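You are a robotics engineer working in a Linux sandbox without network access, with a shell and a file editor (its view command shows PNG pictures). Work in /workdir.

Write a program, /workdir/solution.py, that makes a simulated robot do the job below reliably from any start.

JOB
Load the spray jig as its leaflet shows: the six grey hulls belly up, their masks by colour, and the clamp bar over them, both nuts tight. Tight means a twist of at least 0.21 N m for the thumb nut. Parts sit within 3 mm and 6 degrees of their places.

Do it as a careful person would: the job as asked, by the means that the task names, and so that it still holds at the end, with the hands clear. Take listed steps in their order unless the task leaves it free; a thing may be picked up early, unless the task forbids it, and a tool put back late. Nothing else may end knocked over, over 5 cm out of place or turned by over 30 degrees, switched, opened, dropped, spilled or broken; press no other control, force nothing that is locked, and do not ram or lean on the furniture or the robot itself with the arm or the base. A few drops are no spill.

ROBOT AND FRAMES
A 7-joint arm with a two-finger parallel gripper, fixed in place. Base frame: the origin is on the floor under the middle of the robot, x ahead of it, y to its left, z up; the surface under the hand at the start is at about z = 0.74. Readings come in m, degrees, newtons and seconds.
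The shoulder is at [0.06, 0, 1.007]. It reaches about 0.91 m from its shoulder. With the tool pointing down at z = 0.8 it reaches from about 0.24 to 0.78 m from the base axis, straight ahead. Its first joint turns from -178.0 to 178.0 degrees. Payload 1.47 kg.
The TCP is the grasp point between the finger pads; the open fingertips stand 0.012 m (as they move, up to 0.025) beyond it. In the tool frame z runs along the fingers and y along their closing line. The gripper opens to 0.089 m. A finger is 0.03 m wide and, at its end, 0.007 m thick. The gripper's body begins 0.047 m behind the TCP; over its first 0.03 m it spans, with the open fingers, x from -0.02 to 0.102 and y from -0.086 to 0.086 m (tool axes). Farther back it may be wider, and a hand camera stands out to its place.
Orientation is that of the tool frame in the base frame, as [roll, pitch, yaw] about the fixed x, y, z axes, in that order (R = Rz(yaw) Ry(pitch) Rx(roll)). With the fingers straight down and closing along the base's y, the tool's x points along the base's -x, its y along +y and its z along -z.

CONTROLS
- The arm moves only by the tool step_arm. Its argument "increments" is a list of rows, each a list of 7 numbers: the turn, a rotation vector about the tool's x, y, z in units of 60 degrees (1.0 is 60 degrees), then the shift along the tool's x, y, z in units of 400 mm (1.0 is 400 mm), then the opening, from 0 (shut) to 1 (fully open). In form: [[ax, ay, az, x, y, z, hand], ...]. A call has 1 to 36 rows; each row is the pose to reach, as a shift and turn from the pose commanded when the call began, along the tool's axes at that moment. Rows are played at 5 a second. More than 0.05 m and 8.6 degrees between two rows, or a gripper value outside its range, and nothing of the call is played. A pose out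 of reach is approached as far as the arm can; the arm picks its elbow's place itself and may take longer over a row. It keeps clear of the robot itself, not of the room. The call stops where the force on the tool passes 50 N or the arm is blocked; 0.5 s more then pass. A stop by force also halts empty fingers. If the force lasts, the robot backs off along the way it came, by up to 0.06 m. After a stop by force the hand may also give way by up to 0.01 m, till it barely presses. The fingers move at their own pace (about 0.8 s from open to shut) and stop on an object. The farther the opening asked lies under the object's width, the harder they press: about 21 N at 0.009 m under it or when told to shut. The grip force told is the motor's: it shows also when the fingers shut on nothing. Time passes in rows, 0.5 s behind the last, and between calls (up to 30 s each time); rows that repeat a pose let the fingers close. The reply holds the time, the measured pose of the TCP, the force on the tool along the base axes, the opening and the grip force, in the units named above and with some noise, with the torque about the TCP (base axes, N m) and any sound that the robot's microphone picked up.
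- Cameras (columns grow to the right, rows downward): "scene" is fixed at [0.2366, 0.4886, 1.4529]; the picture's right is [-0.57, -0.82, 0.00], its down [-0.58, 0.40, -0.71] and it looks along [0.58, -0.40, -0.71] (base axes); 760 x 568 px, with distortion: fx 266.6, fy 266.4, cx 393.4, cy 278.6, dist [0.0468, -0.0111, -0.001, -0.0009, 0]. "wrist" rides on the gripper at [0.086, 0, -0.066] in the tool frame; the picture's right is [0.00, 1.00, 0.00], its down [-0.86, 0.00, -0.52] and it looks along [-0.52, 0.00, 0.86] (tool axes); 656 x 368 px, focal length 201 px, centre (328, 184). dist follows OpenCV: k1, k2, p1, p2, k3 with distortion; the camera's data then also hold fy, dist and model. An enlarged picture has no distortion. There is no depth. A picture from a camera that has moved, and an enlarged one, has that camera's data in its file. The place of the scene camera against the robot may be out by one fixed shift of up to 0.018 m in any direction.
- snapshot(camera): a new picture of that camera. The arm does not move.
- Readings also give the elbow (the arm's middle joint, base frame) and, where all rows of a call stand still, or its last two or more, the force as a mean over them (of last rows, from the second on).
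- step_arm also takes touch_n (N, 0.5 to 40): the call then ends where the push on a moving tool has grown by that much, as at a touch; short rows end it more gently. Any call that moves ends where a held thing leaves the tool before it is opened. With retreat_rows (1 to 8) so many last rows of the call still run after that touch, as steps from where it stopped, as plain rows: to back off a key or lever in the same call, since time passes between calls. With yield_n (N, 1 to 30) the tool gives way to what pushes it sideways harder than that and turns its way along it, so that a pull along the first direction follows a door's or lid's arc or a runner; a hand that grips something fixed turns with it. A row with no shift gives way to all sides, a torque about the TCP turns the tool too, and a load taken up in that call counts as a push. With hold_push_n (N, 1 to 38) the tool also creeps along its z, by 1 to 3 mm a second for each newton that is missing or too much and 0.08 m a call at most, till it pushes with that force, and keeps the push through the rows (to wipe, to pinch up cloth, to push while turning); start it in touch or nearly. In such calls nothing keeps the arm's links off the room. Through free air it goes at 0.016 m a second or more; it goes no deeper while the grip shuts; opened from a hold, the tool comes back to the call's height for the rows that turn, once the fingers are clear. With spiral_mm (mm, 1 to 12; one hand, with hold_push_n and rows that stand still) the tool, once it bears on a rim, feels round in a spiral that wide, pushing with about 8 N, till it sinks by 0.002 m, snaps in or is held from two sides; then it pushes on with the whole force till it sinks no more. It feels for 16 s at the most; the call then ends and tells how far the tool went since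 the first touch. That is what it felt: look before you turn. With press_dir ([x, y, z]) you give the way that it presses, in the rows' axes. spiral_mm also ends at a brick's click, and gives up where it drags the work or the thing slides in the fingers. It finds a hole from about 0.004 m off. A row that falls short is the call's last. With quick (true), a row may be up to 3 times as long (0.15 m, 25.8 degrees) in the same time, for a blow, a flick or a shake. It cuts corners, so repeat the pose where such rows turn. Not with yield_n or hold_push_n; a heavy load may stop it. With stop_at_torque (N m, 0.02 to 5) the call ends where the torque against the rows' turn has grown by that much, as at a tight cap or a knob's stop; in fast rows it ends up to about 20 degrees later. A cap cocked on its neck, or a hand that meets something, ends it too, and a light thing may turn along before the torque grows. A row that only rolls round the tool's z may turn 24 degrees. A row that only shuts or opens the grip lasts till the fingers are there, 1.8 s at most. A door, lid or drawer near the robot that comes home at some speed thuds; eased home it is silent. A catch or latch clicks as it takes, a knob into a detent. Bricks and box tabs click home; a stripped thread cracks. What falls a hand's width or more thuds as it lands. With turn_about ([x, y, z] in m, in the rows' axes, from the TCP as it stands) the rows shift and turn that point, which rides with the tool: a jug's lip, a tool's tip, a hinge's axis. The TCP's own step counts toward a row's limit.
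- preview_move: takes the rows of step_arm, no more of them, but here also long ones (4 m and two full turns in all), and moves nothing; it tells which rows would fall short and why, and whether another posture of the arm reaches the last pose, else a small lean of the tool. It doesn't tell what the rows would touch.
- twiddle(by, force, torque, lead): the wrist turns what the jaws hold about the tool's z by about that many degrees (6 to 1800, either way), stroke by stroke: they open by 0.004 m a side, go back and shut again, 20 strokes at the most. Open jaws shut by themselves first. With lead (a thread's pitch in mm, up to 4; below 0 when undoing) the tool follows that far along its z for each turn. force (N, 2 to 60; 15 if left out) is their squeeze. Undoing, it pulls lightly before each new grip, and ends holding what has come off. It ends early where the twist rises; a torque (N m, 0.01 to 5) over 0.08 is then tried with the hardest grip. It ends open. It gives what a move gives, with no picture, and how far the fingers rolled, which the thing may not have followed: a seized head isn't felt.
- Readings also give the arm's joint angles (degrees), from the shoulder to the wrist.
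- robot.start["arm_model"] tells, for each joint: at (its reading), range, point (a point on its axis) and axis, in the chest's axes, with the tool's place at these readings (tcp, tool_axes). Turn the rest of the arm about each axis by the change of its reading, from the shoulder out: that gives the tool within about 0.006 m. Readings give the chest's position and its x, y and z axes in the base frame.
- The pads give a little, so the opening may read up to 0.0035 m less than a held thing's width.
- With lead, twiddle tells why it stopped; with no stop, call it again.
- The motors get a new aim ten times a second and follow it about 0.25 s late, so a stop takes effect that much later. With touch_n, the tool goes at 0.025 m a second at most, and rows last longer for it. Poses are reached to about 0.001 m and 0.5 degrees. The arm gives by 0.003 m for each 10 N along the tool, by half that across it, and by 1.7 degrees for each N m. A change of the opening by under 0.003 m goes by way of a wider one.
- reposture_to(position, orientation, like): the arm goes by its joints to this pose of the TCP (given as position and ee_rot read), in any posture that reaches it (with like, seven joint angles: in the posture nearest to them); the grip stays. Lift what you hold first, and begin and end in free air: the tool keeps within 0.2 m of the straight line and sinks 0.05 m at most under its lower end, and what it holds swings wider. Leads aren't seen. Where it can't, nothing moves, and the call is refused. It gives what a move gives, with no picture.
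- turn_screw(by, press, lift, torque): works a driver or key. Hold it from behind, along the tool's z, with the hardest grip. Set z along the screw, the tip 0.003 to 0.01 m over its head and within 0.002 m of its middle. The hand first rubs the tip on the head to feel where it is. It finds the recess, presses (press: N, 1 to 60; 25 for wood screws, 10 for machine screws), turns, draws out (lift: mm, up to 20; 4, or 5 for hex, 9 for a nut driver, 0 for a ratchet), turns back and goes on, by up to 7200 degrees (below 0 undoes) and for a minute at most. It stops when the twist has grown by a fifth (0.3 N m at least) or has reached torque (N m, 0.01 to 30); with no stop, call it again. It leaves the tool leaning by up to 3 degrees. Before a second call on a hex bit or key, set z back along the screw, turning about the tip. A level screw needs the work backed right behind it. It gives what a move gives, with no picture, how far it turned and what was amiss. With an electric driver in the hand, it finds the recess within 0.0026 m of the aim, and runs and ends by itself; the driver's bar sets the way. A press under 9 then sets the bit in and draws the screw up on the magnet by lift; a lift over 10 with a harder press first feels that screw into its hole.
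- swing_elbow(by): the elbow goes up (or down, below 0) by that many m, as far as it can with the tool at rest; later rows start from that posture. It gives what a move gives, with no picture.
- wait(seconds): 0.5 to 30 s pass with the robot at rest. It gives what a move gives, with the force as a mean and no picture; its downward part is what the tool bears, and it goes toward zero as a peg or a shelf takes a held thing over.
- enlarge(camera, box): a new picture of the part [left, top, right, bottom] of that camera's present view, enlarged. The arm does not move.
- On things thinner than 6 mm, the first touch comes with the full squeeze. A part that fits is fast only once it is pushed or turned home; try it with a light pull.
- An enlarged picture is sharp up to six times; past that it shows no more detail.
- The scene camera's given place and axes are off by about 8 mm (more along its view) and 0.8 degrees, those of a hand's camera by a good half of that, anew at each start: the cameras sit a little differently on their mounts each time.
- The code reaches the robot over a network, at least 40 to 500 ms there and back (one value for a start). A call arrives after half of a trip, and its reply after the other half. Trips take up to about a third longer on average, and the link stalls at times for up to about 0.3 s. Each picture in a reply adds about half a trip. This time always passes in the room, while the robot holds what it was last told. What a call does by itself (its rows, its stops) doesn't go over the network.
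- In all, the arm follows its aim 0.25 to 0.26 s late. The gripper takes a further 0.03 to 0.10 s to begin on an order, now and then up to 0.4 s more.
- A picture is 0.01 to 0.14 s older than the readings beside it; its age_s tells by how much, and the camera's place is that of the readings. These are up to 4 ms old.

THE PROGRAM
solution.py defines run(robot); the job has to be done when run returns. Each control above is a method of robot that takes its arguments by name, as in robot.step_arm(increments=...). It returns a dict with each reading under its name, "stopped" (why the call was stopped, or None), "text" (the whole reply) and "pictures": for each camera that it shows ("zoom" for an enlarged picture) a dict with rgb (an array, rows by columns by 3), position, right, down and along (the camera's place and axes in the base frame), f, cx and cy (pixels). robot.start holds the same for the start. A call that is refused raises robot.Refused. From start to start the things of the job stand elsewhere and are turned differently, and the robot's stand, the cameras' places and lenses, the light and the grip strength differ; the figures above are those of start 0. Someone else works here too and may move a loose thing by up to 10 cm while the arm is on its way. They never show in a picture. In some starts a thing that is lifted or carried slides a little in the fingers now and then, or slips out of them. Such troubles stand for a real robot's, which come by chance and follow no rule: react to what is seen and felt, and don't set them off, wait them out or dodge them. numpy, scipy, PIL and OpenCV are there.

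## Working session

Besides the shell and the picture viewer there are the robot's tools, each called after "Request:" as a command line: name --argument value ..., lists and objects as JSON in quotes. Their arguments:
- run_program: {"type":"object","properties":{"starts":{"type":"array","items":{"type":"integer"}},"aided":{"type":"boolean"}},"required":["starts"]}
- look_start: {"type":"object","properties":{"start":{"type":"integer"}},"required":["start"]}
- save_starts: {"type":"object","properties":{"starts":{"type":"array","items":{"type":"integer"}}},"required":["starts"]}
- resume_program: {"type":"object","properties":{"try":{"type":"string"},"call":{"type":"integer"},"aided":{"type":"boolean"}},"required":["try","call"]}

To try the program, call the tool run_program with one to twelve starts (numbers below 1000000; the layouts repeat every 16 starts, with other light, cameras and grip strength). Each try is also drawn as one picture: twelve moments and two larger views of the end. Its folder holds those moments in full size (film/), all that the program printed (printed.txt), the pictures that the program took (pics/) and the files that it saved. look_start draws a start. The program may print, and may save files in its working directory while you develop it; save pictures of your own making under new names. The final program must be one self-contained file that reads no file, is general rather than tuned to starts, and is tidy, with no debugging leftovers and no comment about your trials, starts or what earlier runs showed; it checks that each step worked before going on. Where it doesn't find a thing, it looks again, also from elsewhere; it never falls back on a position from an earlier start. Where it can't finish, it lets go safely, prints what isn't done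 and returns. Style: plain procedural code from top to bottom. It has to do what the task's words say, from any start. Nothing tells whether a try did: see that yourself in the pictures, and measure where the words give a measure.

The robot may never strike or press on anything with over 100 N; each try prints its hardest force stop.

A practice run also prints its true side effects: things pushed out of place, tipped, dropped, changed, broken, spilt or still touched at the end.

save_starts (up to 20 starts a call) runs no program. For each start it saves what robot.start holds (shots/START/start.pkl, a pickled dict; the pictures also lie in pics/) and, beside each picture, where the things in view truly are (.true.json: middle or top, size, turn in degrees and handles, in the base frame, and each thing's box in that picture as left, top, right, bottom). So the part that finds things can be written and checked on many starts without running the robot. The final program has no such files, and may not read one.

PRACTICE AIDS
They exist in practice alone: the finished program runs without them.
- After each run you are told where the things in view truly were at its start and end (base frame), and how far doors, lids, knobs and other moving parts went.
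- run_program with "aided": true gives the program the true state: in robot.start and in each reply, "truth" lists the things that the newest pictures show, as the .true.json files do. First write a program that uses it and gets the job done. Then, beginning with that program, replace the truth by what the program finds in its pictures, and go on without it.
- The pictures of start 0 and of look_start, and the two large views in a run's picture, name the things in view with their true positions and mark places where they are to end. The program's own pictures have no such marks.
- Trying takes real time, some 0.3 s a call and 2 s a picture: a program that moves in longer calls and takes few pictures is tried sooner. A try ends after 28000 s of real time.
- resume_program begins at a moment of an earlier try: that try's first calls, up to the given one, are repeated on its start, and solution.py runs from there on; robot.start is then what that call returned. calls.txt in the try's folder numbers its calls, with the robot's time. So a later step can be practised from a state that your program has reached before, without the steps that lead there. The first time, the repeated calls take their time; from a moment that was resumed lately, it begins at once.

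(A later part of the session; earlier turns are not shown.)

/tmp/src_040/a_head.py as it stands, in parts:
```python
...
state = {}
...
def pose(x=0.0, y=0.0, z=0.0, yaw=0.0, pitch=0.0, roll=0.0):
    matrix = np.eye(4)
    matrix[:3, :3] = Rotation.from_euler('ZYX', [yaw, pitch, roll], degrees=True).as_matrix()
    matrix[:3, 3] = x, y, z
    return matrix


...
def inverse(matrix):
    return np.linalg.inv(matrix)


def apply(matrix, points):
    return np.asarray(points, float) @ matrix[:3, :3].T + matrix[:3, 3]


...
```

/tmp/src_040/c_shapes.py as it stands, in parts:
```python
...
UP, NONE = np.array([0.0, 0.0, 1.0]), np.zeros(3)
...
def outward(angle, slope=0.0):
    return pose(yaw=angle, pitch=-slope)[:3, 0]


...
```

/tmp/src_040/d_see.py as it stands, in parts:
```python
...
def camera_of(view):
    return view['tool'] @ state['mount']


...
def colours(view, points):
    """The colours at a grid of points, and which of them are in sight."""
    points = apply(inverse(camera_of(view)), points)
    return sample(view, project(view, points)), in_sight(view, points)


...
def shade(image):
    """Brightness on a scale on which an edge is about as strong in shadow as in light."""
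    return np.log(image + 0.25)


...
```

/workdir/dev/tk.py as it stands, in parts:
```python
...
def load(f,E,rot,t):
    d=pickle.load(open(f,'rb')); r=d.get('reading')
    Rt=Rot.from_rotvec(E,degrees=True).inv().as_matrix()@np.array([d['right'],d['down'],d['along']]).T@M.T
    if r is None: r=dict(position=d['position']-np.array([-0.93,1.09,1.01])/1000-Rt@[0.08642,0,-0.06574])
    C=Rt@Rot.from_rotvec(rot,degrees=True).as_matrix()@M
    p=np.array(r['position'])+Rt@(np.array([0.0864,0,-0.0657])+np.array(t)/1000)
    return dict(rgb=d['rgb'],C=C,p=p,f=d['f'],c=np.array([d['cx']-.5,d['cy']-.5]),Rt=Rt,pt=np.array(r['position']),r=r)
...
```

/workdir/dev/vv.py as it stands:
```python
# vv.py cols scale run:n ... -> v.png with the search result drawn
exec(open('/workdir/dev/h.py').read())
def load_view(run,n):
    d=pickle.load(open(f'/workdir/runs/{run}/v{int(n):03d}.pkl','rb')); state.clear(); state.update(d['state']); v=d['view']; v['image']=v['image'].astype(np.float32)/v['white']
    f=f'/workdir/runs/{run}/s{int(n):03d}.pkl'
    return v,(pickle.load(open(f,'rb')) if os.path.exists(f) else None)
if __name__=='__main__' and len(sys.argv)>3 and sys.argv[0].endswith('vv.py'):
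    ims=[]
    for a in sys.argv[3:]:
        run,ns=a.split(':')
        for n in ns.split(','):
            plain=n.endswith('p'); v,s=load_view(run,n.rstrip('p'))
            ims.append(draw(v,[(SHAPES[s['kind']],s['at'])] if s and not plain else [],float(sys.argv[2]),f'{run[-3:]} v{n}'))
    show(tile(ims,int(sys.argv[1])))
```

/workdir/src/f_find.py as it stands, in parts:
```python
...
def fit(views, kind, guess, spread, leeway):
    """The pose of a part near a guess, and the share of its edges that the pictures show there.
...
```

Request:
resume_program --try "040_start303" --call 329

```text
start 303: the program ran to its end; ended at 1105 s after 72 calls; force stops 0; side effects: none; picture: runs/042_start303/film.png
truly, at the start (base frame, m): spray jig middle [0.473, -0.09, 0.775], turned -90.0 degrees; primed hull middle [0.31, 0.301, 0.749], turned -72.0 degrees; primed hull middle [0.393, 0.226, 0.749], turned -93.0 degrees; primed hull middle [0.461, 0.245, 0.749], turned -88.0 degrees; primed hull middle [0.528, 0.289, 0.749], turned -90.0 degrees; primed hull middle [0.607, 0.197, 0.749], turned -99.0 degrees; primed hull middle [0.68, 0.234, 0.749], turned -88.0 degrees; spray mask middle [0.461, -0.432, 0.754], turned -91.0 degrees; spray mask middle [0.325, -0.43, 0.754], turned -89.0 degrees; spray mask middle [0.395, -0.43, 0.754], turned -88.0 degrees; spray mask middle [0.605, -0.43, 0.754], turned -91.0 degrees; spray mask middle [0.684, -0.421, 0.754], turned -76.0 degrees; spray mask middle [0.53, -0.416, 0.754], turned -86.0 degrees; clamp bar middle [0.36, -0.113, 0.758], turned -93.0 degrees; spacer sleeve middle [0.309, 0.181, 0.758], turned 52.0 degrees; thick washer middle [0.307, -0.085, 0.755], turned 87.0 degrees
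truly, at the end (base frame, m): spray jig middle [0.473, -0.09, 0.775], turned -90.0 degrees; primed hull middle [0.31, 0.301, 0.749], turned -72.0 degrees; primed hull middle [0.376, 0.284, 0.749], turned -92.0 degrees; primed hull middle [0.461, 0.245, 0.749], turned -88.0 degrees; primed hull middle [0.528, 0.289, 0.749], turned -90.0 degrees; primed hull middle [0.607, 0.197, 0.749], turned -99.0 degrees; primed hull middle [0.68, 0.234, 0.749], turned -88.0 degrees; spray mask middle [0.461, -0.432, 0.754], turned -91.0 degrees; spray mask middle [0.325, -0.43, 0.754], turned -89.0 degrees; spray mask middle [0.395, -0.43, 0.754], turned -88.0 degrees; spray mask middle [0.605, -0.43, 0.754], turned -91.0 degrees; spray mask middle [0.53, -0.416, 0.754], turned -86.0 degrees; clamp bar middle [0.473, -0.091, 0.793], turned -90.0 degrees; spacer sleeve middle [0.473, 0.122, 0.77], turned 49.0 degrees; thick washer middle [0.472, -0.302, 0.799], turned 104.0 degrees; thumb nut middle [0.473, 0.122, 0.807], turned -160.0 degrees
Setback: a nut is not where it was thought to be.
left [('hull', 6), ('mask', 6), ('sleeve', 0), ('bar', 0), ('washer', 0), ('nut', 0)]
```

Request:
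resume_program --try "040_start306" --call 362

```text
start 306: the program ran to its end; ended at 1165 s after 69 calls; force stops 0; side effects: none; picture: runs/043_start306/film.png
truly, at the start (base frame, m): spray jig middle [0.398, 0.342, 0.775], turned -45.0 degrees; primed hull middle [0.04, 0.471, 0.749], turned 158.0 degrees; primed hull middle [0.09, 0.535, 0.749], turned -40.0 degrees; primed hull middle [0.174, 0.547, 0.749], turned -36.0 degrees; primed hull middle [0.248, 0.616, 0.749], turned -31.0 degrees; primed hull middle [0.304, 0.678, 0.749], turned 137.0 degrees; primed hull middle [0.314, 0.762, 0.749], turned 135.0 degrees; spray mask middle [0.628, 0.101, 0.754], turned -50.0 degrees; spray mask middle [0.532, -0.007, 0.754], turned -51.0 degrees; spray mask middle [0.583, 0.046, 0.754], turned -43.0 degrees; spray mask middle [0.714, 0.215, 0.754], turned -43.0 degrees; spray mask middle [0.756, 0.273, 0.754], turned 130.0 degrees; spray mask middle [0.682, 0.145, 0.754], turned -45.0 degrees; clamp bar middle [0.32, 0.264, 0.758], turned -45.0 degrees; spacer sleeve middle [0.083, 0.366, 0.758], turned -66.0 degrees; thick washer middle [0.264, 0.243, 0.755], turned 135.0 degrees
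truly, at the end (base frame, m): spray jig middle [0.398, 0.342, 0.775], turned -45.0 degrees; primed hull middle [0.04, 0.471, 0.749], turned 158.0 degrees; primed hull middle [0.09, 0.535, 0.749], turned -40.0 degrees; primed hull middle [0.174, 0.547, 0.749], turned -36.0 degrees; primed hull middle [0.248, 0.616, 0.749], turned -31.0 degrees; primed hull middle [0.304, 0.678, 0.749], turned 137.0 degrees; primed hull middle [0.314, 0.762, 0.749], turned 135.0 degrees; spray mask middle [0.628, 0.101, 0.754], turned -50.0 degrees; spray mask middle [0.532, -0.007, 0.754], turned -51.0 degrees; spray mask middle [0.583, 0.046, 0.754], turned -43.0 degrees; spray mask middle [0.714, 0.215, 0.754], turned -43.0 degrees; spray mask middle [0.756, 0.273, 0.754], turned 130.0 degrees; spray mask middle [0.682, 0.145, 0.754], turned -45.0 degrees; clamp bar middle [0.399, 0.341, 0.793], turned -45.0 degrees; spacer sleeve middle [0.248, 0.492, 0.77], turned -65.0 degrees; thick washer middle [0.549, 0.192, 0.799], turned 126.0 degrees
Setback: a nut is not where it was thought to be.
left [('hull', 6), ('mask', 6), ('sleeve', 0), ('bar', 0), ('washer', 0), ('nut', 0)]
```

```bash
cd /workdir; for r in 041_start301 042_start303 043_start306; do echo == $r; grep -v "^  c\|^      \(hull\|mask\|bar\|sleeve\|washer\)" runs/$r/log.txt | grep -v "^> \|photo" | cut -c1-200 | head -40; done
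```

```text
== 041_start301
< survey board [  -3.9 -138.3  740. ] y2.1 l0.0 
      nut brass s0.42 [  77.9 -160.3  744.6] y0.0 l0.0 
      nut brass s0.26 [-267.2 -115.2  753.9] y124.5 l87.0 
< choose regrasping_plan nut brass [-267.2 -115.2  753.9] y124.5 l87.0 tool [-274.6 -106.4  778.4] y130.3 l37.0 hy130 open 41
  search v005 nut s0.36 [-267.7 -115.5  754. ] y-1.0 l89.8 moved [-0.1  0.5  0.1  1.1  3.2 -0. ]
< look_at nut [-267.7 -115.5  754. ] y-1.0 l89.8
  search v006 nut s0.39 [270.2 -39.8 766.9] y135.9 l45.5 moved [ 0.1 -0.  -0.7 -0.4 -0.4 -0. ]
< lower goal [270.  -40.  750.1] y136.2 l45.0 GAP -0.6
< choose seating_plan nut brass [270.7 -40.9 749.4] y136.1 l44.9 tool [282.8 -47.2 778.1] y-64.4 l44.9 hy-54 open 41
  search v007 nut s0.21 [272.2 -43.  744. ] y136.2 l45.9 moved [-5.6  0.5 -2.1 -3.6 -0.9  0. ]
TROUBLE look_at a nut is not where it was thought to be
< follow_jig jig [-0.3  0.1] 0.04
< survey board [  -4.1 -138.6  740. ] y2.1 l0.0 
      nut brass s0.43 [  77.9 -160.5  744.5] y0.0 l0.0 
      nut brass s0.18 [273.5 -42.3 743.4] y-0.0 l0.0 
< choose seating_plan nut brass [273.5 -42.3 743.4] y-0.0 l0.0 tool [273.5 -42.3 771.4] y30.0 l0.0 hy30 open 41
  search v014 nut s0.46 [273.1 -42.5 740.5] y-0.0 l0.9 moved [-0.4 -0.2 -2.9  0.5 -0.8 -0. ]
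< look_at nut [273.1 -42.5 740.5] y-0.0 l0.9
  search v015 nut s0.39 [213.2  -0.7 821. ] y89.8 l0.0 moved [-0.4 -0.2 -0.3 -0.2  0.3  0. ]
< lower goal [211.7   0.2 801. ] y90.0 l0.0 GAP -0.1
  search v016 nut s0.38 [211.4   0.  801.4] y-90.0 l0.8 moved [ 0.2 -0.3  0.4  0.1 -0.8 -0. ]
< look_at nut [211.4   0.  801.4] y-90.0 l0.8
< put_in_place seated 6
< choose regrasping_plan nut brass [  77.9 -160.5  744.5] y0.0 l0.0 tool [  72.2 -166.2  774.8] y45.0 l10.0 hy45 open 41
  search v017 nut s0.58 [  78.  -160.3  746.1] y0.0 l0.2 moved [ 0.1  0.3  1.5 -0.  -0.2  0. ]
< look_at nut [  78.  -160.3  746.1] y0.0 l0.2
  search v018 nut s0.52 [-298.9 -130.2  756.7] y138.0 l0.4 moved [-0.6 -0.1 -0.3  0.3  0.5 -0. ]
< lower goal [-300. -130.  740.] y138.1 l0.0 GAP -0.0
< choose seating_plan nut brass [-300.5 -129.2  740. ] y138.0 l0.3 tool [-300.4 -129.2  768. ] y93.0 l0.3 hy93 open 41
  search v019 nut s0.56 [-300.7 -129.   740.2] y138.0 l0.4 moved [ 0.3 -0.1  0.2 -0.4 -0.1  0. ]
< look_at nut [-300.7 -129.   740.2] y138.0 l0.4
  search v020 nut s0.66 [-212.1   -1.4  822.6] y179.9 l0.3 moved [-0.3  0.2 -0.2  0.3  0.3  0. ]
< lower goal [-212.3   -0.   801. ] y-180.0 l0.0 GAP 5.5
  search v021 nut s0.54 [-211.7   -0.1  807.1] y15.0 l0.7 moved [ 0.5 -0.2  6.1 -0.3 -0.6 -0. ]
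< look_at nut [-211.7   -0.1  807.1] y15.0 l0.7
< put_in_place seated 7
< follow_jig jig [-0.4  0.1] 0.03
< check_step seated 7
END t688 
      nut brass s0.43 [-211.9   -0.   807.1] y15.0 l0.7 seated
== 042_start303
< survey board [  21.9 -140.7  740. ] y-3.1 l0.0 
      nut brass s0.31 [212.4  -1.6 807.4] y-135.0 l0.9 seated
      nut brass s0.23 [-260.4 -127.2  753.1] y137.8 l89.9 
< choose regrasping_plan nut brass [-260.4 -127.2  753.1] y137.8 l89.9 tool [-266.  -120.9  777.3] y131.3 l29.9 hy131 open 41
  search v005 nut s0.36 [-260.5 -126.6  754.7] y-49.7 l89.7 moved [-1.6 -0.4  0.5 -1.6  0.4 -0. ]
< look_at nut [-260.5 -126.6  754.7] y-49.7 l89.7
  search v006 nut s0.34 [-302.1   79.9  764.1] y-156.5 l45.1 moved [-0.  -0.1 -0.4 -0.6 -0.1 -0. ]
< lower goal [-300.    80.   750.1] y-156.9 l45.0 GAP -0.1
< choose regrasping_plan nut brass [-300.    79.4  749.9] y-156.9 l44.9 tool [-286.5   90.5  778.1] y-179.5 l20.7 hy181 open 34
  search v007 nut s0.16 [-311.7   77.6  748.2] y-156.9 l45.4 moved [ 6.9 -2.9 -9.4  1.5 -0.5 -0. ]
TROUBLE look_at a nut is not where it was thought to be
< follow_jig jig [ 0.5 -0.1] -0.01
< survey board [  21.7 -140.5  740. ] y-3.1 l0.0 
      nut brass s0.31 [212.5  -1.2 807.4] y-135.0 l0.9 seated
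      nut brass s0.19 [-302.8   78.   740.6] y-0.0 l0.0 
< choose seating_plan nut brass [-302.8   78.   740.6] y-0.0 l0.0 tool [-302.8   78.   768.6] y180.0 l0.0 hy180 open 41
  search v014 nut s0.34 [-302.9   77.9  740.3] y-0.0 l0.8 moved [-0.  -0.2 -0.3 -0.5  0.6  0. ]
< look_at nut [-302.9   77.9  740.3] y-0.0 l0.8
  search v015 nut s0.34 [-210.2   -0.5  823.5] y-45.0 l1.3 moved [ 0.4  0.1 -0.3  0.5 -1.   0. ]
< lower goal [-211.5   -0.1  801. ] y-45.0 l0.0 GAP 0.1
  search v016 nut s0.40 [-211.8    0.4  801.4] y150.0 l0.6 moved [ 0.4 -0.3  0.4 -0.1  0.6  0. ]
< look_at nut [-211.8    0.4  801.4] y150.0 l0.6
< put_in_place seated 7
< follow_jig jig [ 0.2 -0.2] 0.01
< check_step seated 7
END t1103 
      nut brass s0.31 [212.3  -1.3 807.4] y-135.0 l0.9 seated
      nut brass s0.19 [-212.     0.2  801.4] y150.0 l0.6 seated
== 043_start306
< survey board [   0.5 -137.4  740. ] y0.0 l0.0 
      nut brass s0.47 [212.4  -1.  807.4] y-90.0 l0.9 seated
      nut brass s0.29 [-245.6 -145.8  754.6] y133.2 l86.6 
< choose regrasping_plan nut brass [-245.6 -145.8  754.6] y133.2 l86.6 tool [-253.  -137.1  779.1] y130.7 l36.6 hy131 open 41
  search v005 nut s0.39 [-246.1 -145.9  754.2] y-71.7 l89.6 moved [0.4 0.6 0.2 1.  3.8 0. ]
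< look_at nut [-246.1 -145.9  754.2] y-71.7 l89.6
  search v006 nut s0.47 [-269.  -190.2  767.9] y87.8 l45.6 moved [ 0.  -0.   1.3  0.2 -0.7  0. ]
< lower goal [-270.  -190.   750.1] y88.2 l45.0 GAP -0.3
< choose seating_plan nut brass [-270.6 -190.2  749.8] y88.4 l44.9 tool [-267.2 -203.5  778.4] y-112.8 l44.9 hy257 open 41
  search v007 nut s0.26 [-271.1 -190.4  743.4] y88.5 l45.8 moved [-4.7  0.5 -4.3 -5.4 -0.6 -0. ]
TROUBLE look_at a nut is not where it was thought to be
< follow_jig jig [ 0.5 -0.3] -0.03
< survey board [   0.3 -137.5  740. ] y0.0 l0.0 
      nut brass s0.47 [212.7  -1.3 807.4] y-90.0 l0.9 seated
      nut brass s0.32 [-271.  -189.8  740.8] y0.0 l0.0 
< choose seating_plan nut brass [-271.  -189.8  740.8] y0.0 l0.0 tool [-271.  -189.8  768.8] y135.0 l0.0 hy135 open 41
  search v014 nut s0.62 [-271.4 -189.8  740.7] y0.0 l0.5 moved [-0.4 -0.  -0.1  0.2  0.4  0. ]
< look_at nut [-271.4 -189.8  740.7] y0.0 l0.5
  search v015 nut s0.62 [-210.5   -0.8  822.2] y-45.0 l0.3 moved [ 0.2 -0.1 -0.6 -0.2 -0.1  0. ]
< lower goal [-211.5   -0.2  801. ] y-45.0 l0.0 GAP 5.8
  search v016 nut s0.58 [-211.3   -0.5  807.2] y-165.0 l0.6 moved [-0.1  0.3  6.2  0.3  0.5 -0. ]
< look_at nut [-211.3   -0.5  807.2] y-165.0 l0.6
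< put_in_place seated 7
< follow_jig jig [ 0.2 -0.3] -0.05
< check_step seated 7
END t1164 
      nut brass s0.47 [212.4  -1.4 807.4] y-90.1 l0.9 seated
      nut brass s0.32 [-211.6   -0.4  807.2] y-165.1 l0.6 seated
```

```bash
cd /workdir; grep -H "< lower goal \[ *-\?21[0-9.]* .* 801\. *\]" runs/*/log.txt | awk '{g=$NF; if (g<3) print}' | cut -c1-140; echo; grep -H "< lower goal \[ *-\?21[0-9.]* .* 801\. *\]" runs/*/log.txt | wc -l; grep -n -A22 "v015 nut" runs/041_start301/log.txt | cut -c1-220
```

```text
runs/040_start304/log.txt:< lower goal [212.5   0.2 801. ] y-165.0 l0.0 GAP 0.5
runs/041_start301/log.txt:< lower goal [211.7   0.2 801. ] y90.0 l0.0 GAP -0.1
runs/042_start303/log.txt:< lower goal [-211.5   -0.1  801. ] y-45.0 l0.0 GAP 0.1

62
123:  search v015 nut s0.39 [213.2  -0.7 821. ] y89.8 l0.0 moved [-0.4 -0.2 -0.3 -0.2  0.3  0. ]
124-  c55 t614 step 2 [211.6   0.8 841.4] hy104.9 l0.4 F[-0.5  0.1 -0.9] Tz0.00 w27.6/28 q[-48   6  14 133  -2  42 -48] m0.38,41,-50 touch 
125-  c56 t616 step 4 [211.1   0.9 829.1] hy104.9 l0.4 F[-0.1  0.1  0.5] Tz0.00 w27.6/28 q[-48   7  14 133  -2  40 -48] m0.37,39,-50 touch stopped in row 4: the force on the tool changed by as much as was asked; the comm
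126-< lower goal [211.7   0.2 801. ] y90.0 l0.0 GAP -0.1
127-  c57 t618 step 9 [211.9  -0.4 829.1] hy-77.5 l0.5 F[-1.1 -2.5  2.7] Tz0.01 w27.6/28 q[-32   7  -3 134   1  39 132] m0.37,38,132 hold_ stop_ 
128-  c58 t620 step 1 [211.1  -0.1 828. ] hy-77.0 l0.5 F[ 0.2 -0.3  0.2] Tz0.01 w35.5/0 q[-32   7  -3 134   1  39 131] m0.37,38,131  
129-  c59 t620 step 1 [210.3   0.1 840.5] hy-77.0 l0.3 F[ 0.3  0.4 -0.7] Tz-0.02 w35.5/0 q[-31   6  -3 133   1  41 132] m0.37,41,132  
130-  c60 t622 step 3 [211.4   1.7 872.7] hy-77.0 l0.3 F[ 0.1  0.2 -1. ] Tz0.02 w35.5/0 q[-31   2  -4 131   1  47 132] m0.38,46,132  
131-> look_at t622
132-  photo v016 c61 zoom 5.9
133-  search v016 nut s0.38 [211.4   0.  801.4] y-90.0 l0.8 moved [ 0.2 -0.3  0.4  0.1 -0.8 -0. ]
134-< look_at nut [211.4   0.  801.4] y-90.0 l0.8
135-< put_in_place seated 6
136-> choose t622
137-< choose regrasping_plan nut brass [  77.9 -160.5  744.5] y0.0 l0.0 tool [  72.2 -166.2  774.8] y45.0 l10.0 hy45 open 41
138-  c62 t630 step 23 [  71.9 -167.5  818.7] hy45.3 l10.4 F[ 0.6  0.2 -0.5] Tz-0.06 w41.2/0 q[-19 -27 -14 167  -5  49  17] m0.21,48,10  
139-> look_at t630
140-  photo v017 c63 zoom 4.2
141-  search v017 nut s0.58 [  78.  -160.3  746.1] y0.0 l0.2 moved [ 0.1  0.3  1.5 -0.  -0.2  0. ]
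142-< look_at nut [  78.  -160.3  746.1] y0.0 l0.2
143-> pick_up t630
144-  c64 t637 step 15 [  70.4 -161.9  807.9] hy15.3 l9.9 F[0.2 0.  0.4] Tz-0.02 w41.2/0 q[-22 -26 -13 170   1  43  40] m0.19,43,33  
145-  c65 t639 step 7 [  70.6 -162.8  777. ] hy15.3 l9.8 F[ 0.  -0.3  0.3] Tz-0.02 w41.2/0 q[-21 -18 -15 171   3  34  38] m0.19,34,32 touch 
```

```bash
cd /workdir; python dev/vv.py 3 0.75 041_start301:14,15,16,19,20,21 042_start303:14,15,16 043_start306:14,15,16
```

```text
(no output)
```

View /workdir/v.png

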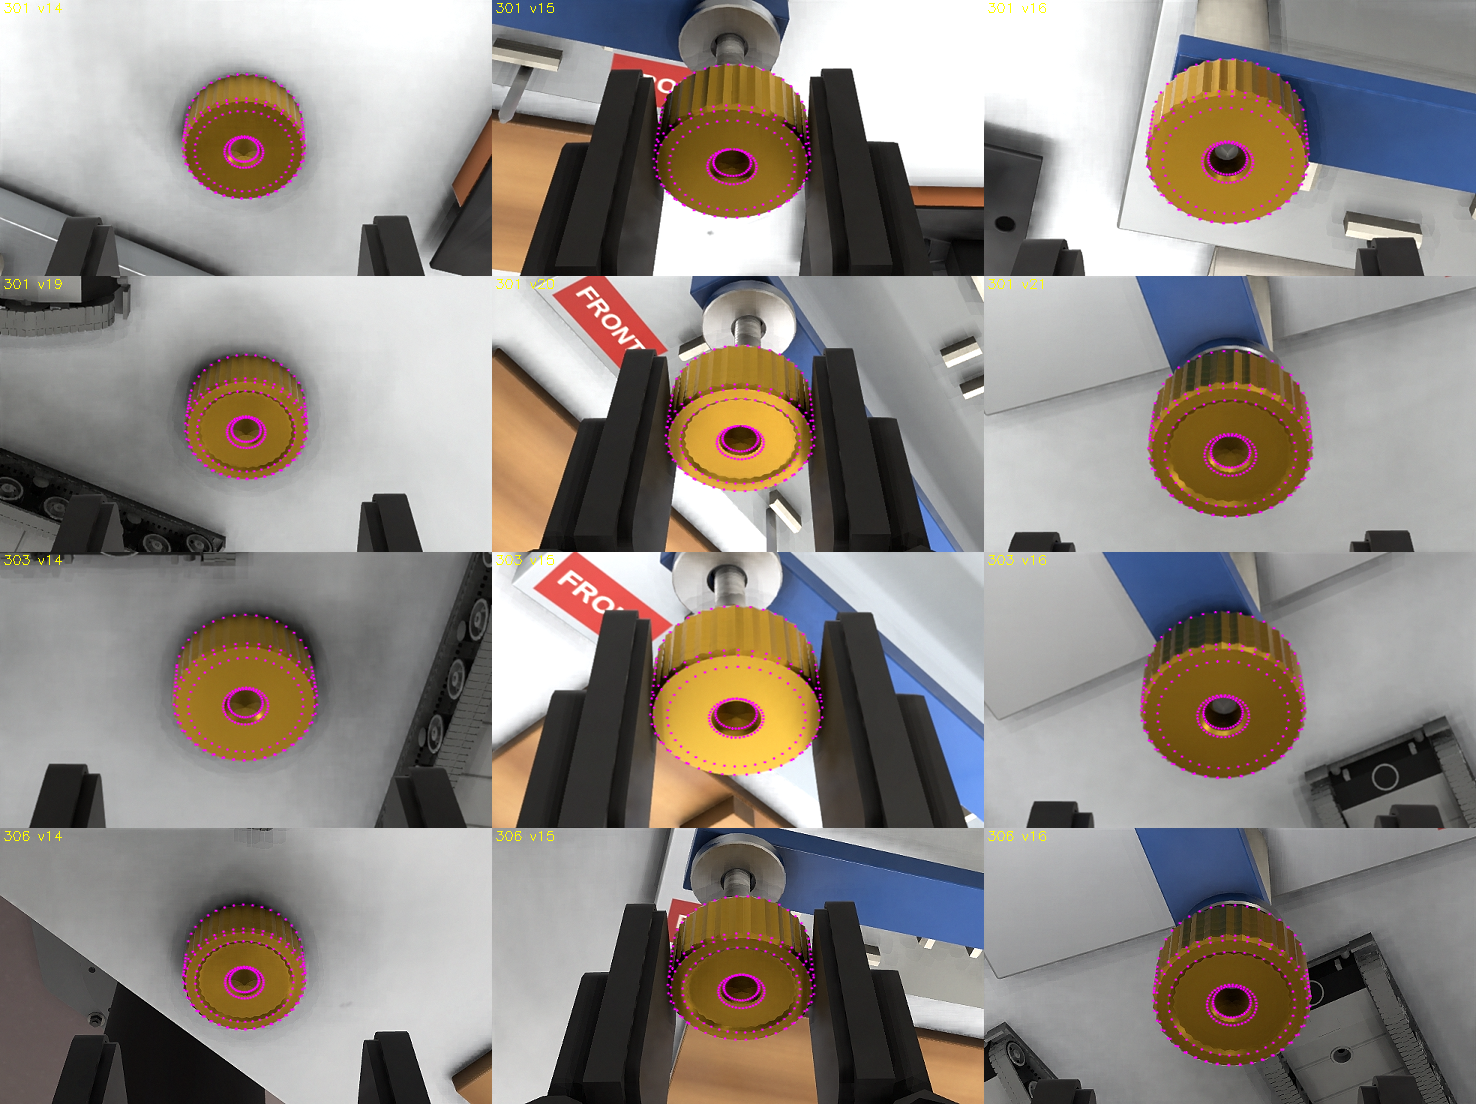

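```bash
cd /workdir; cat dev/vv.py; cat > dev/t45.py <<'E'
exec(open('/workdir/dev/vv.py').read())
import glob,re
rows=[]
for f in sorted(glob.glob('runs/0[2-4]*/s*.pkl')):
    s=pickle.load(open(f,'rb'))
    if s['kind']!='nut': continue
    run=f.split('/')[1]; n=int(f[-7:-4])
    try: v,s=load_view(run,n)
    except Exception as e: continue
    at=s['at']; sup=fit([v],'nut',at,[.001]*3+[.01]*3,.001)[1]
    eye=apply(inverse(at),camera_of(v)[:3,3])
    if eye[2]<0.006: at=at@pose(z=0.012,roll=180); eye=apply(inverse(at),camera_of(v)[:3,3])
    facing=(eye[2]-0.012)/np.linalg.norm(eye)
    radii=np.arange(0.005,0.0135,0.00025)
    pts=np.array([[r*outward(a)+0.0118*UP for r in radii] for a in range(0,360,9)])
    im,seen=colours(v,apply(at,pts))
    rows.append((run,n,sup,facing,shade(im).mean(axis=2),seen.all(axis=1),v['focal']/np.linalg.norm(eye),state['held'] is not None))
pickle.dump(rows,open('/tmp/groove.pkl','wb')); print(len(rows))
E
python dev/t45.py
```

```text
# vv.py cols scale run:n ... -> v.png with the search result drawn
exec(open('/workdir/dev/h.py').read())
def load_view(run,n):
    d=pickle.load(open(f'/workdir/runs/{run}/v{int(n):03d}.pkl','rb')); state.clear(); state.update(d['state']); v=d['view']; v['image']=v['image'].astype(np.float32)/v['white']
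    f=f'/workdir/runs/{run}/s{int(n):03d}.pkl'
    return v,(pickle.load(open(f,'rb')) if os.path.exists(f) else None)
if __name__=='__main__' and len(sys.argv)>3 and sys.argv[0].endswith('vv.py'):
    ims=[]
    for a in sys.argv[3:]:
        run,ns=a.split(':')
        for n in ns.split(','):
            plain=n.endswith('p'); v,s=load_view(run,n.rstrip('p'))
            ims.append(draw(v,[(SHAPES[s['kind']],s['at'])] if s and not plain else [],float(sys.argv[2]),f'{run[-3:]} v{n}'))
    show(tile(ims,int(sys.argv[1])))
791
```

```bash
cd /workdir; cat > dev/t46.py <<'E'
import pickle,numpy as np
rows=pickle.load(open('/tmp/groove.pkl','rb'))
radii=np.arange(0.005,0.0135,0.00025)
out=[]
for run,n,sup,facing,p,seen,scale,held in rows:
    if sup<0.33 or seen.sum()<15: continue
    p=p[seen]
    band=(radii>=0.0095)&(radii<=0.01225)
    d=np.abs(p[:,2:]-p[:,:-2])[:,band[1:-1]].max(axis=1)
    out.append((np.median(d),np.percentile(d,25),np.percentile(d,75),run,n,sup,facing,seen.sum(),scale/1000,held))
out.sort()
print(len(out))
for o in out[:45]: print('%.3f %.3f %.3f %s %d s%.2f f%.2f seen%d px/mm%.1f %s'%o)
print(np.percentile([o[0] for o in out],[5,10,25,50,75]))
E
python dev/t46.py
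```

```text
754
0.013 0.010 0.016 043_start306 6 s0.47 f0.60 seen40 px/mm7.8 True
0.014 0.013 0.020 042_start303 6 s0.34 f0.85 seen40 px/mm7.3 True
0.016 0.014 0.020 042_start303 14 s0.34 f0.76 seen40 px/mm6.5 False
0.016 0.013 0.019 041_start301 16 s0.37 f0.76 seen40 px/mm7.4 False
0.016 0.014 0.019 041_start301 6 s0.39 f0.85 seen40 px/mm7.3 True
0.017 0.015 0.025 042_start303 16 s0.40 f0.76 seen40 px/mm7.5 False
0.019 0.015 0.027 042_start303 5 s0.36 f0.73 seen40 px/mm6.5 False
0.019 0.015 0.026 041_start301 5 s0.37 f0.78 seen40 px/mm6.4 False
0.019 0.017 0.026 043_start306 5 s0.39 f0.78 seen40 px/mm6.3 False
0.020 0.011 0.048 042_start303 15 s0.34 f0.65 seen40 px/mm7.5 True
0.024 0.018 0.027 041_start301 14 s0.47 f0.77 seen40 px/mm5.6 False
0.024 0.018 0.029 040_start304 181 s0.48 f0.77 seen40 px/mm6.0 False
0.025 0.019 0.063 041_start301 15 s0.39 f0.64 seen40 px/mm6.8 True
0.031 0.025 0.051 040_start304 145 s0.47 f0.70 seen40 px/mm6.5 True
0.052 0.037 0.070 040_start304 144 s0.42 f0.86 seen40 px/mm5.8 False
0.055 0.025 0.107 040_start315 101 s0.48 f0.32 seen40 px/mm7.6 False
0.059 0.044 0.093 027_start128 166 s0.51 f0.62 seen40 px/mm6.9 False
0.060 0.046 0.108 027_start128 162 s0.52 f0.62 seen40 px/mm7.1 False
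0.062 0.044 0.101 027_start128 165 s0.52 f0.62 seen40 px/mm7.1 False
0.064 0.049 0.096 027_start128 170 s0.53 f0.63 seen40 px/mm7.0 False
0.065 0.046 0.097 027_start128 163 s0.51 f0.62 seen40 px/mm7.1 False
0.065 0.053 0.090 027_start133 116 s0.54 f0.63 seen40 px/mm6.9 False
0.065 0.051 0.119 028_start140 89 s0.54 f0.64 seen40 px/mm7.0 False
0.066 0.040 0.104 027_start133 113 s0.53 f0.64 seen40 px/mm6.8 False
0.066 0.049 0.118 027_start133 112 s0.54 f0.64 seen40 px/mm6.8 False
0.067 0.049 0.114 028_start140 90 s0.56 f0.64 seen40 px/mm6.9 False
0.068 0.056 0.126 028_start140 94 s0.55 f0.65 seen40 px/mm6.9 False
0.068 0.051 0.106 028_start140 95 s0.55 f0.65 seen40 px/mm6.9 False
0.068 0.044 0.099 027_start128 171 s0.53 f0.63 seen40 px/mm6.9 False
0.068 0.049 0.101 027_start128 169 s0.53 f0.63 seen40 px/mm7.0 False
0.069 0.042 0.083 040_start315 109 s0.44 f0.08 seen40 px/mm10.4 True
0.069 0.040 0.108 027_start128 167 s0.53 f0.63 seen40 px/mm7.0 False
0.069 0.047 0.086 027_start128 161 s0.51 f0.62 seen40 px/mm7.2 False
0.069 0.046 0.106 027_start128 168 s0.53 f0.63 seen40 px/mm6.9 False
0.070 0.052 0.105 034_start315 88 s0.55 f0.61 seen40 px/mm6.7 False
0.070 0.045 0.090 027_start128 172 s0.53 f0.62 seen40 px/mm6.9 False
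0.071 0.058 0.093 027_start129 125 s0.54 f0.61 seen40 px/mm6.9 False
0.071 0.050 0.108 034_start315 84 s0.54 f0.62 seen40 px/mm6.8 False
0.071 0.047 0.127 028_start140 88 s0.55 f0.65 seen40 px/mm7.0 False
0.071 0.052 0.102 028_start138 98 s0.58 f0.63 seen40 px/mm6.8 False
0.071 0.051 0.122 028_start140 91 s0.56 f0.65 seen40 px/mm6.9 False
0.071 0.046 0.112 034_start315 94 s0.55 f0.62 seen40 px/mm6.6 False
0.071 0.045 0.096 027_start128 164 s0.50 f0.62 seen40 px/mm7.1 False
0.073 0.055 0.107 034_start315 85 s0.52 f0.61 seen40 px/mm6.7 False
0.073 0.049 0.108 034_start315 86 s0.54 f0.62 seen40 px/mm6.7 False
[0.07080679 0.07911994 0.11135278 0.14676316 0.17856972]
```

```bash
cd /workdir; cat > dev/t46.py <<'E'
import pickle,numpy as np
rows=pickle.load(open('/tmp/groove.pkl','rb'))
radii=np.arange(0.005,0.0135,0.00025)
out=[]
for run,n,sup,facing,p,seen,scale,held in rows:
    if sup<0.33 or seen.sum()<15: continue
    p=p[seen]
    def rough(lo,hi):
        q=p[:,(radii>lo-1e-6)&(radii<hi+1e-6)]
        q=(q[:,2:]+q[:,1:-1]+q[:,:-2])/3
        return np.median(np.ptp(q,axis=1))
    g,r=rough(0.00925,0.01225),rough(0.006,0.009)
    out.append((g/r,g,r,run,n,sup,facing,seen.sum(),scale/1000,held))
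out.sort()
print(len(out))
for o in out[:32]: print('%.2f %.3f %.3f %s %d s%.2f f%.2f seen%d px/mm%.1f %s'%o)
print(np.percentile([o[0] for o in out],[5,10,25,50,75]))
print('not held, first looks')
for o in [o for o in out if not o[-1] and o[6]>0.68][:22]: print('%.2f %.3f %.3f %s %d s%.2f f%.2f seen%d px/mm%.1f %s'%o)
E
python dev/t46.py; python dev/vv.py 3 0.7 040_start304:144p,145p,181p 040_start315:101 027_start128:166p 028_start140:89p
```

```text
754
0.76 0.012 0.016 041_start301 5 s0.37 f0.78 seen40 px/mm6.4 False
0.81 0.018 0.022 041_start301 14 s0.47 f0.77 seen40 px/mm5.6 False
0.90 0.011 0.012 041_start301 16 s0.37 f0.76 seen40 px/mm7.4 False
0.99 0.014 0.014 042_start303 6 s0.34 f0.85 seen40 px/mm7.3 True
1.00 0.016 0.016 041_start301 6 s0.39 f0.85 seen40 px/mm7.3 True
1.01 0.007 0.007 043_start306 6 s0.47 f0.60 seen40 px/mm7.8 True
1.02 0.160 0.157 034_start315 100 s0.45 f0.09 seen40 px/mm10.4 True
1.03 0.014 0.014 043_start306 5 s0.39 f0.78 seen40 px/mm6.3 False
1.06 0.030 0.028 041_start301 15 s0.39 f0.64 seen40 px/mm6.8 True
1.06 0.014 0.013 042_start303 14 s0.34 f0.76 seen40 px/mm6.5 False
1.07 0.130 0.121 040_start315 109 s0.44 f0.08 seen40 px/mm10.4 True
1.08 0.063 0.058 040_start304 144 s0.42 f0.86 seen40 px/mm5.8 False
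1.16 0.015 0.013 042_start303 16 s0.40 f0.76 seen40 px/mm7.5 False
1.21 0.019 0.016 040_start304 181 s0.48 f0.77 seen40 px/mm6.0 False
1.29 0.016 0.012 042_start303 5 s0.36 f0.73 seen40 px/mm6.5 False
1.30 0.037 0.029 040_start304 145 s0.47 f0.70 seen40 px/mm6.5 True
1.65 0.033 0.020 042_start303 15 s0.34 f0.65 seen40 px/mm7.5 True
1.92 0.052 0.027 027_start128 161 s0.51 f0.62 seen40 px/mm7.2 False
2.04 0.056 0.027 027_start128 170 s0.53 f0.63 seen40 px/mm7.0 False
2.04 0.057 0.028 027_start128 169 s0.53 f0.63 seen40 px/mm7.0 False
2.07 0.057 0.028 027_start128 171 s0.53 f0.63 seen40 px/mm6.9 False
2.08 0.056 0.027 027_start128 164 s0.50 f0.62 seen40 px/mm7.1 False
2.10 0.053 0.025 027_start128 166 s0.51 f0.62 seen40 px/mm6.9 False
2.14 0.046 0.022 040_start315 101 s0.48 f0.32 seen40 px/mm7.6 False
2.15 0.060 0.028 027_start128 165 s0.52 f0.62 seen40 px/mm7.1 False
2.21 0.061 0.028 027_start128 168 s0.53 f0.63 seen40 px/mm6.9 False
2.23 0.056 0.025 027_start128 172 s0.53 f0.62 seen40 px/mm6.9 False
2.28 0.063 0.028 027_start128 162 s0.52 f0.62 seen40 px/mm7.1 False
2.41 0.060 0.025 028_start138 90 s0.57 f0.62 seen40 px/mm7.1 False
2.44 0.056 0.023 028_start138 89 s0.58 f0.62 seen40 px/mm7.0 False
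2.49 0.060 0.024 027_start128 163 s0.51 f0.62 seen40 px/mm7.1 False
2.56 0.081 0.032 027_start133 86 s0.47 f0.69 seen40 px/mm6.8 False
[2.77626992 3.22003386 3.74103737 4.48244238 6.38743556]
not held, first looks
0.76 0.012 0.016 041_start301 5 s0.37 f0.78 seen40 px/mm6.4 False
0.81 0.018 0.022 041_start301 14 s0.47 f0.77 seen40 px/mm5.6 False
0.90 0.011 0.012 041_start301 16 s0.37 f0.76 seen40 px/mm7.4 False
1.03 0.014 0.014 043_start306 5 s0.39 f0.78 seen40 px/mm6.3 False
1.06 0.014 0.013 042_start303 14 s0.34 f0.76 seen40 px/mm6.5 False
1.08 0.063 0.058 040_start304 144 s0.42 f0.86 seen40 px/mm5.8 False
1.16 0.015 0.013 042_start303 16 s0.40 f0.76 seen40 px/mm7.5 False
1.21 0.019 0.016 040_start304 181 s0.48 f0.77 seen40 px/mm6.0 False
1.29 0.016 0.012 042_start303 5 s0.36 f0.73 seen40 px/mm6.5 False
2.56 0.081 0.032 027_start133 86 s0.47 f0.69 seen40 px/mm6.8 False
2.71 0.086 0.032 027_start128 160 s0.52 f0.68 seen40 px/mm7.0 False
2.71 0.088 0.032 028_start140 110 s0.54 f0.69 seen40 px/mm6.8 False
2.86 0.089 0.031 034_start306 85 s0.58 f0.70 seen40 px/mm7.0 False
2.95 0.099 0.034 040_start309 52 s0.53 f0.76 seen40 px/mm7.6 False
2.96 0.083 0.028 027_start130 96 s0.50 f0.71 seen40 px/mm6.9 False
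3.09 0.102 0.033 028_start138 107 s0.58 f0.68 seen40 px/mm6.8 False
3.14 0.084 0.027 028_start140 84 s0.55 f0.70 seen40 px/mm6.9 False
3.17 0.115 0.036 040_start300 60 s0.49 f0.78 seen40 px/mm7.6 False
3.18 0.094 0.029 034_start304 111 s0.58 f0.70 seen40 px/mm7.0 False
3.31 0.107 0.032 038_start310 74 s0.50 f0.77 seen40 px/mm7.3 False
3.33 0.086 0.026 034_start311 113 s0.48 f0.70 seen40 px/mm7.1 False
3.35 0.108 0.032 027_start133 85 s0.47 f0.77 seen40 px/mm7.9 False
```

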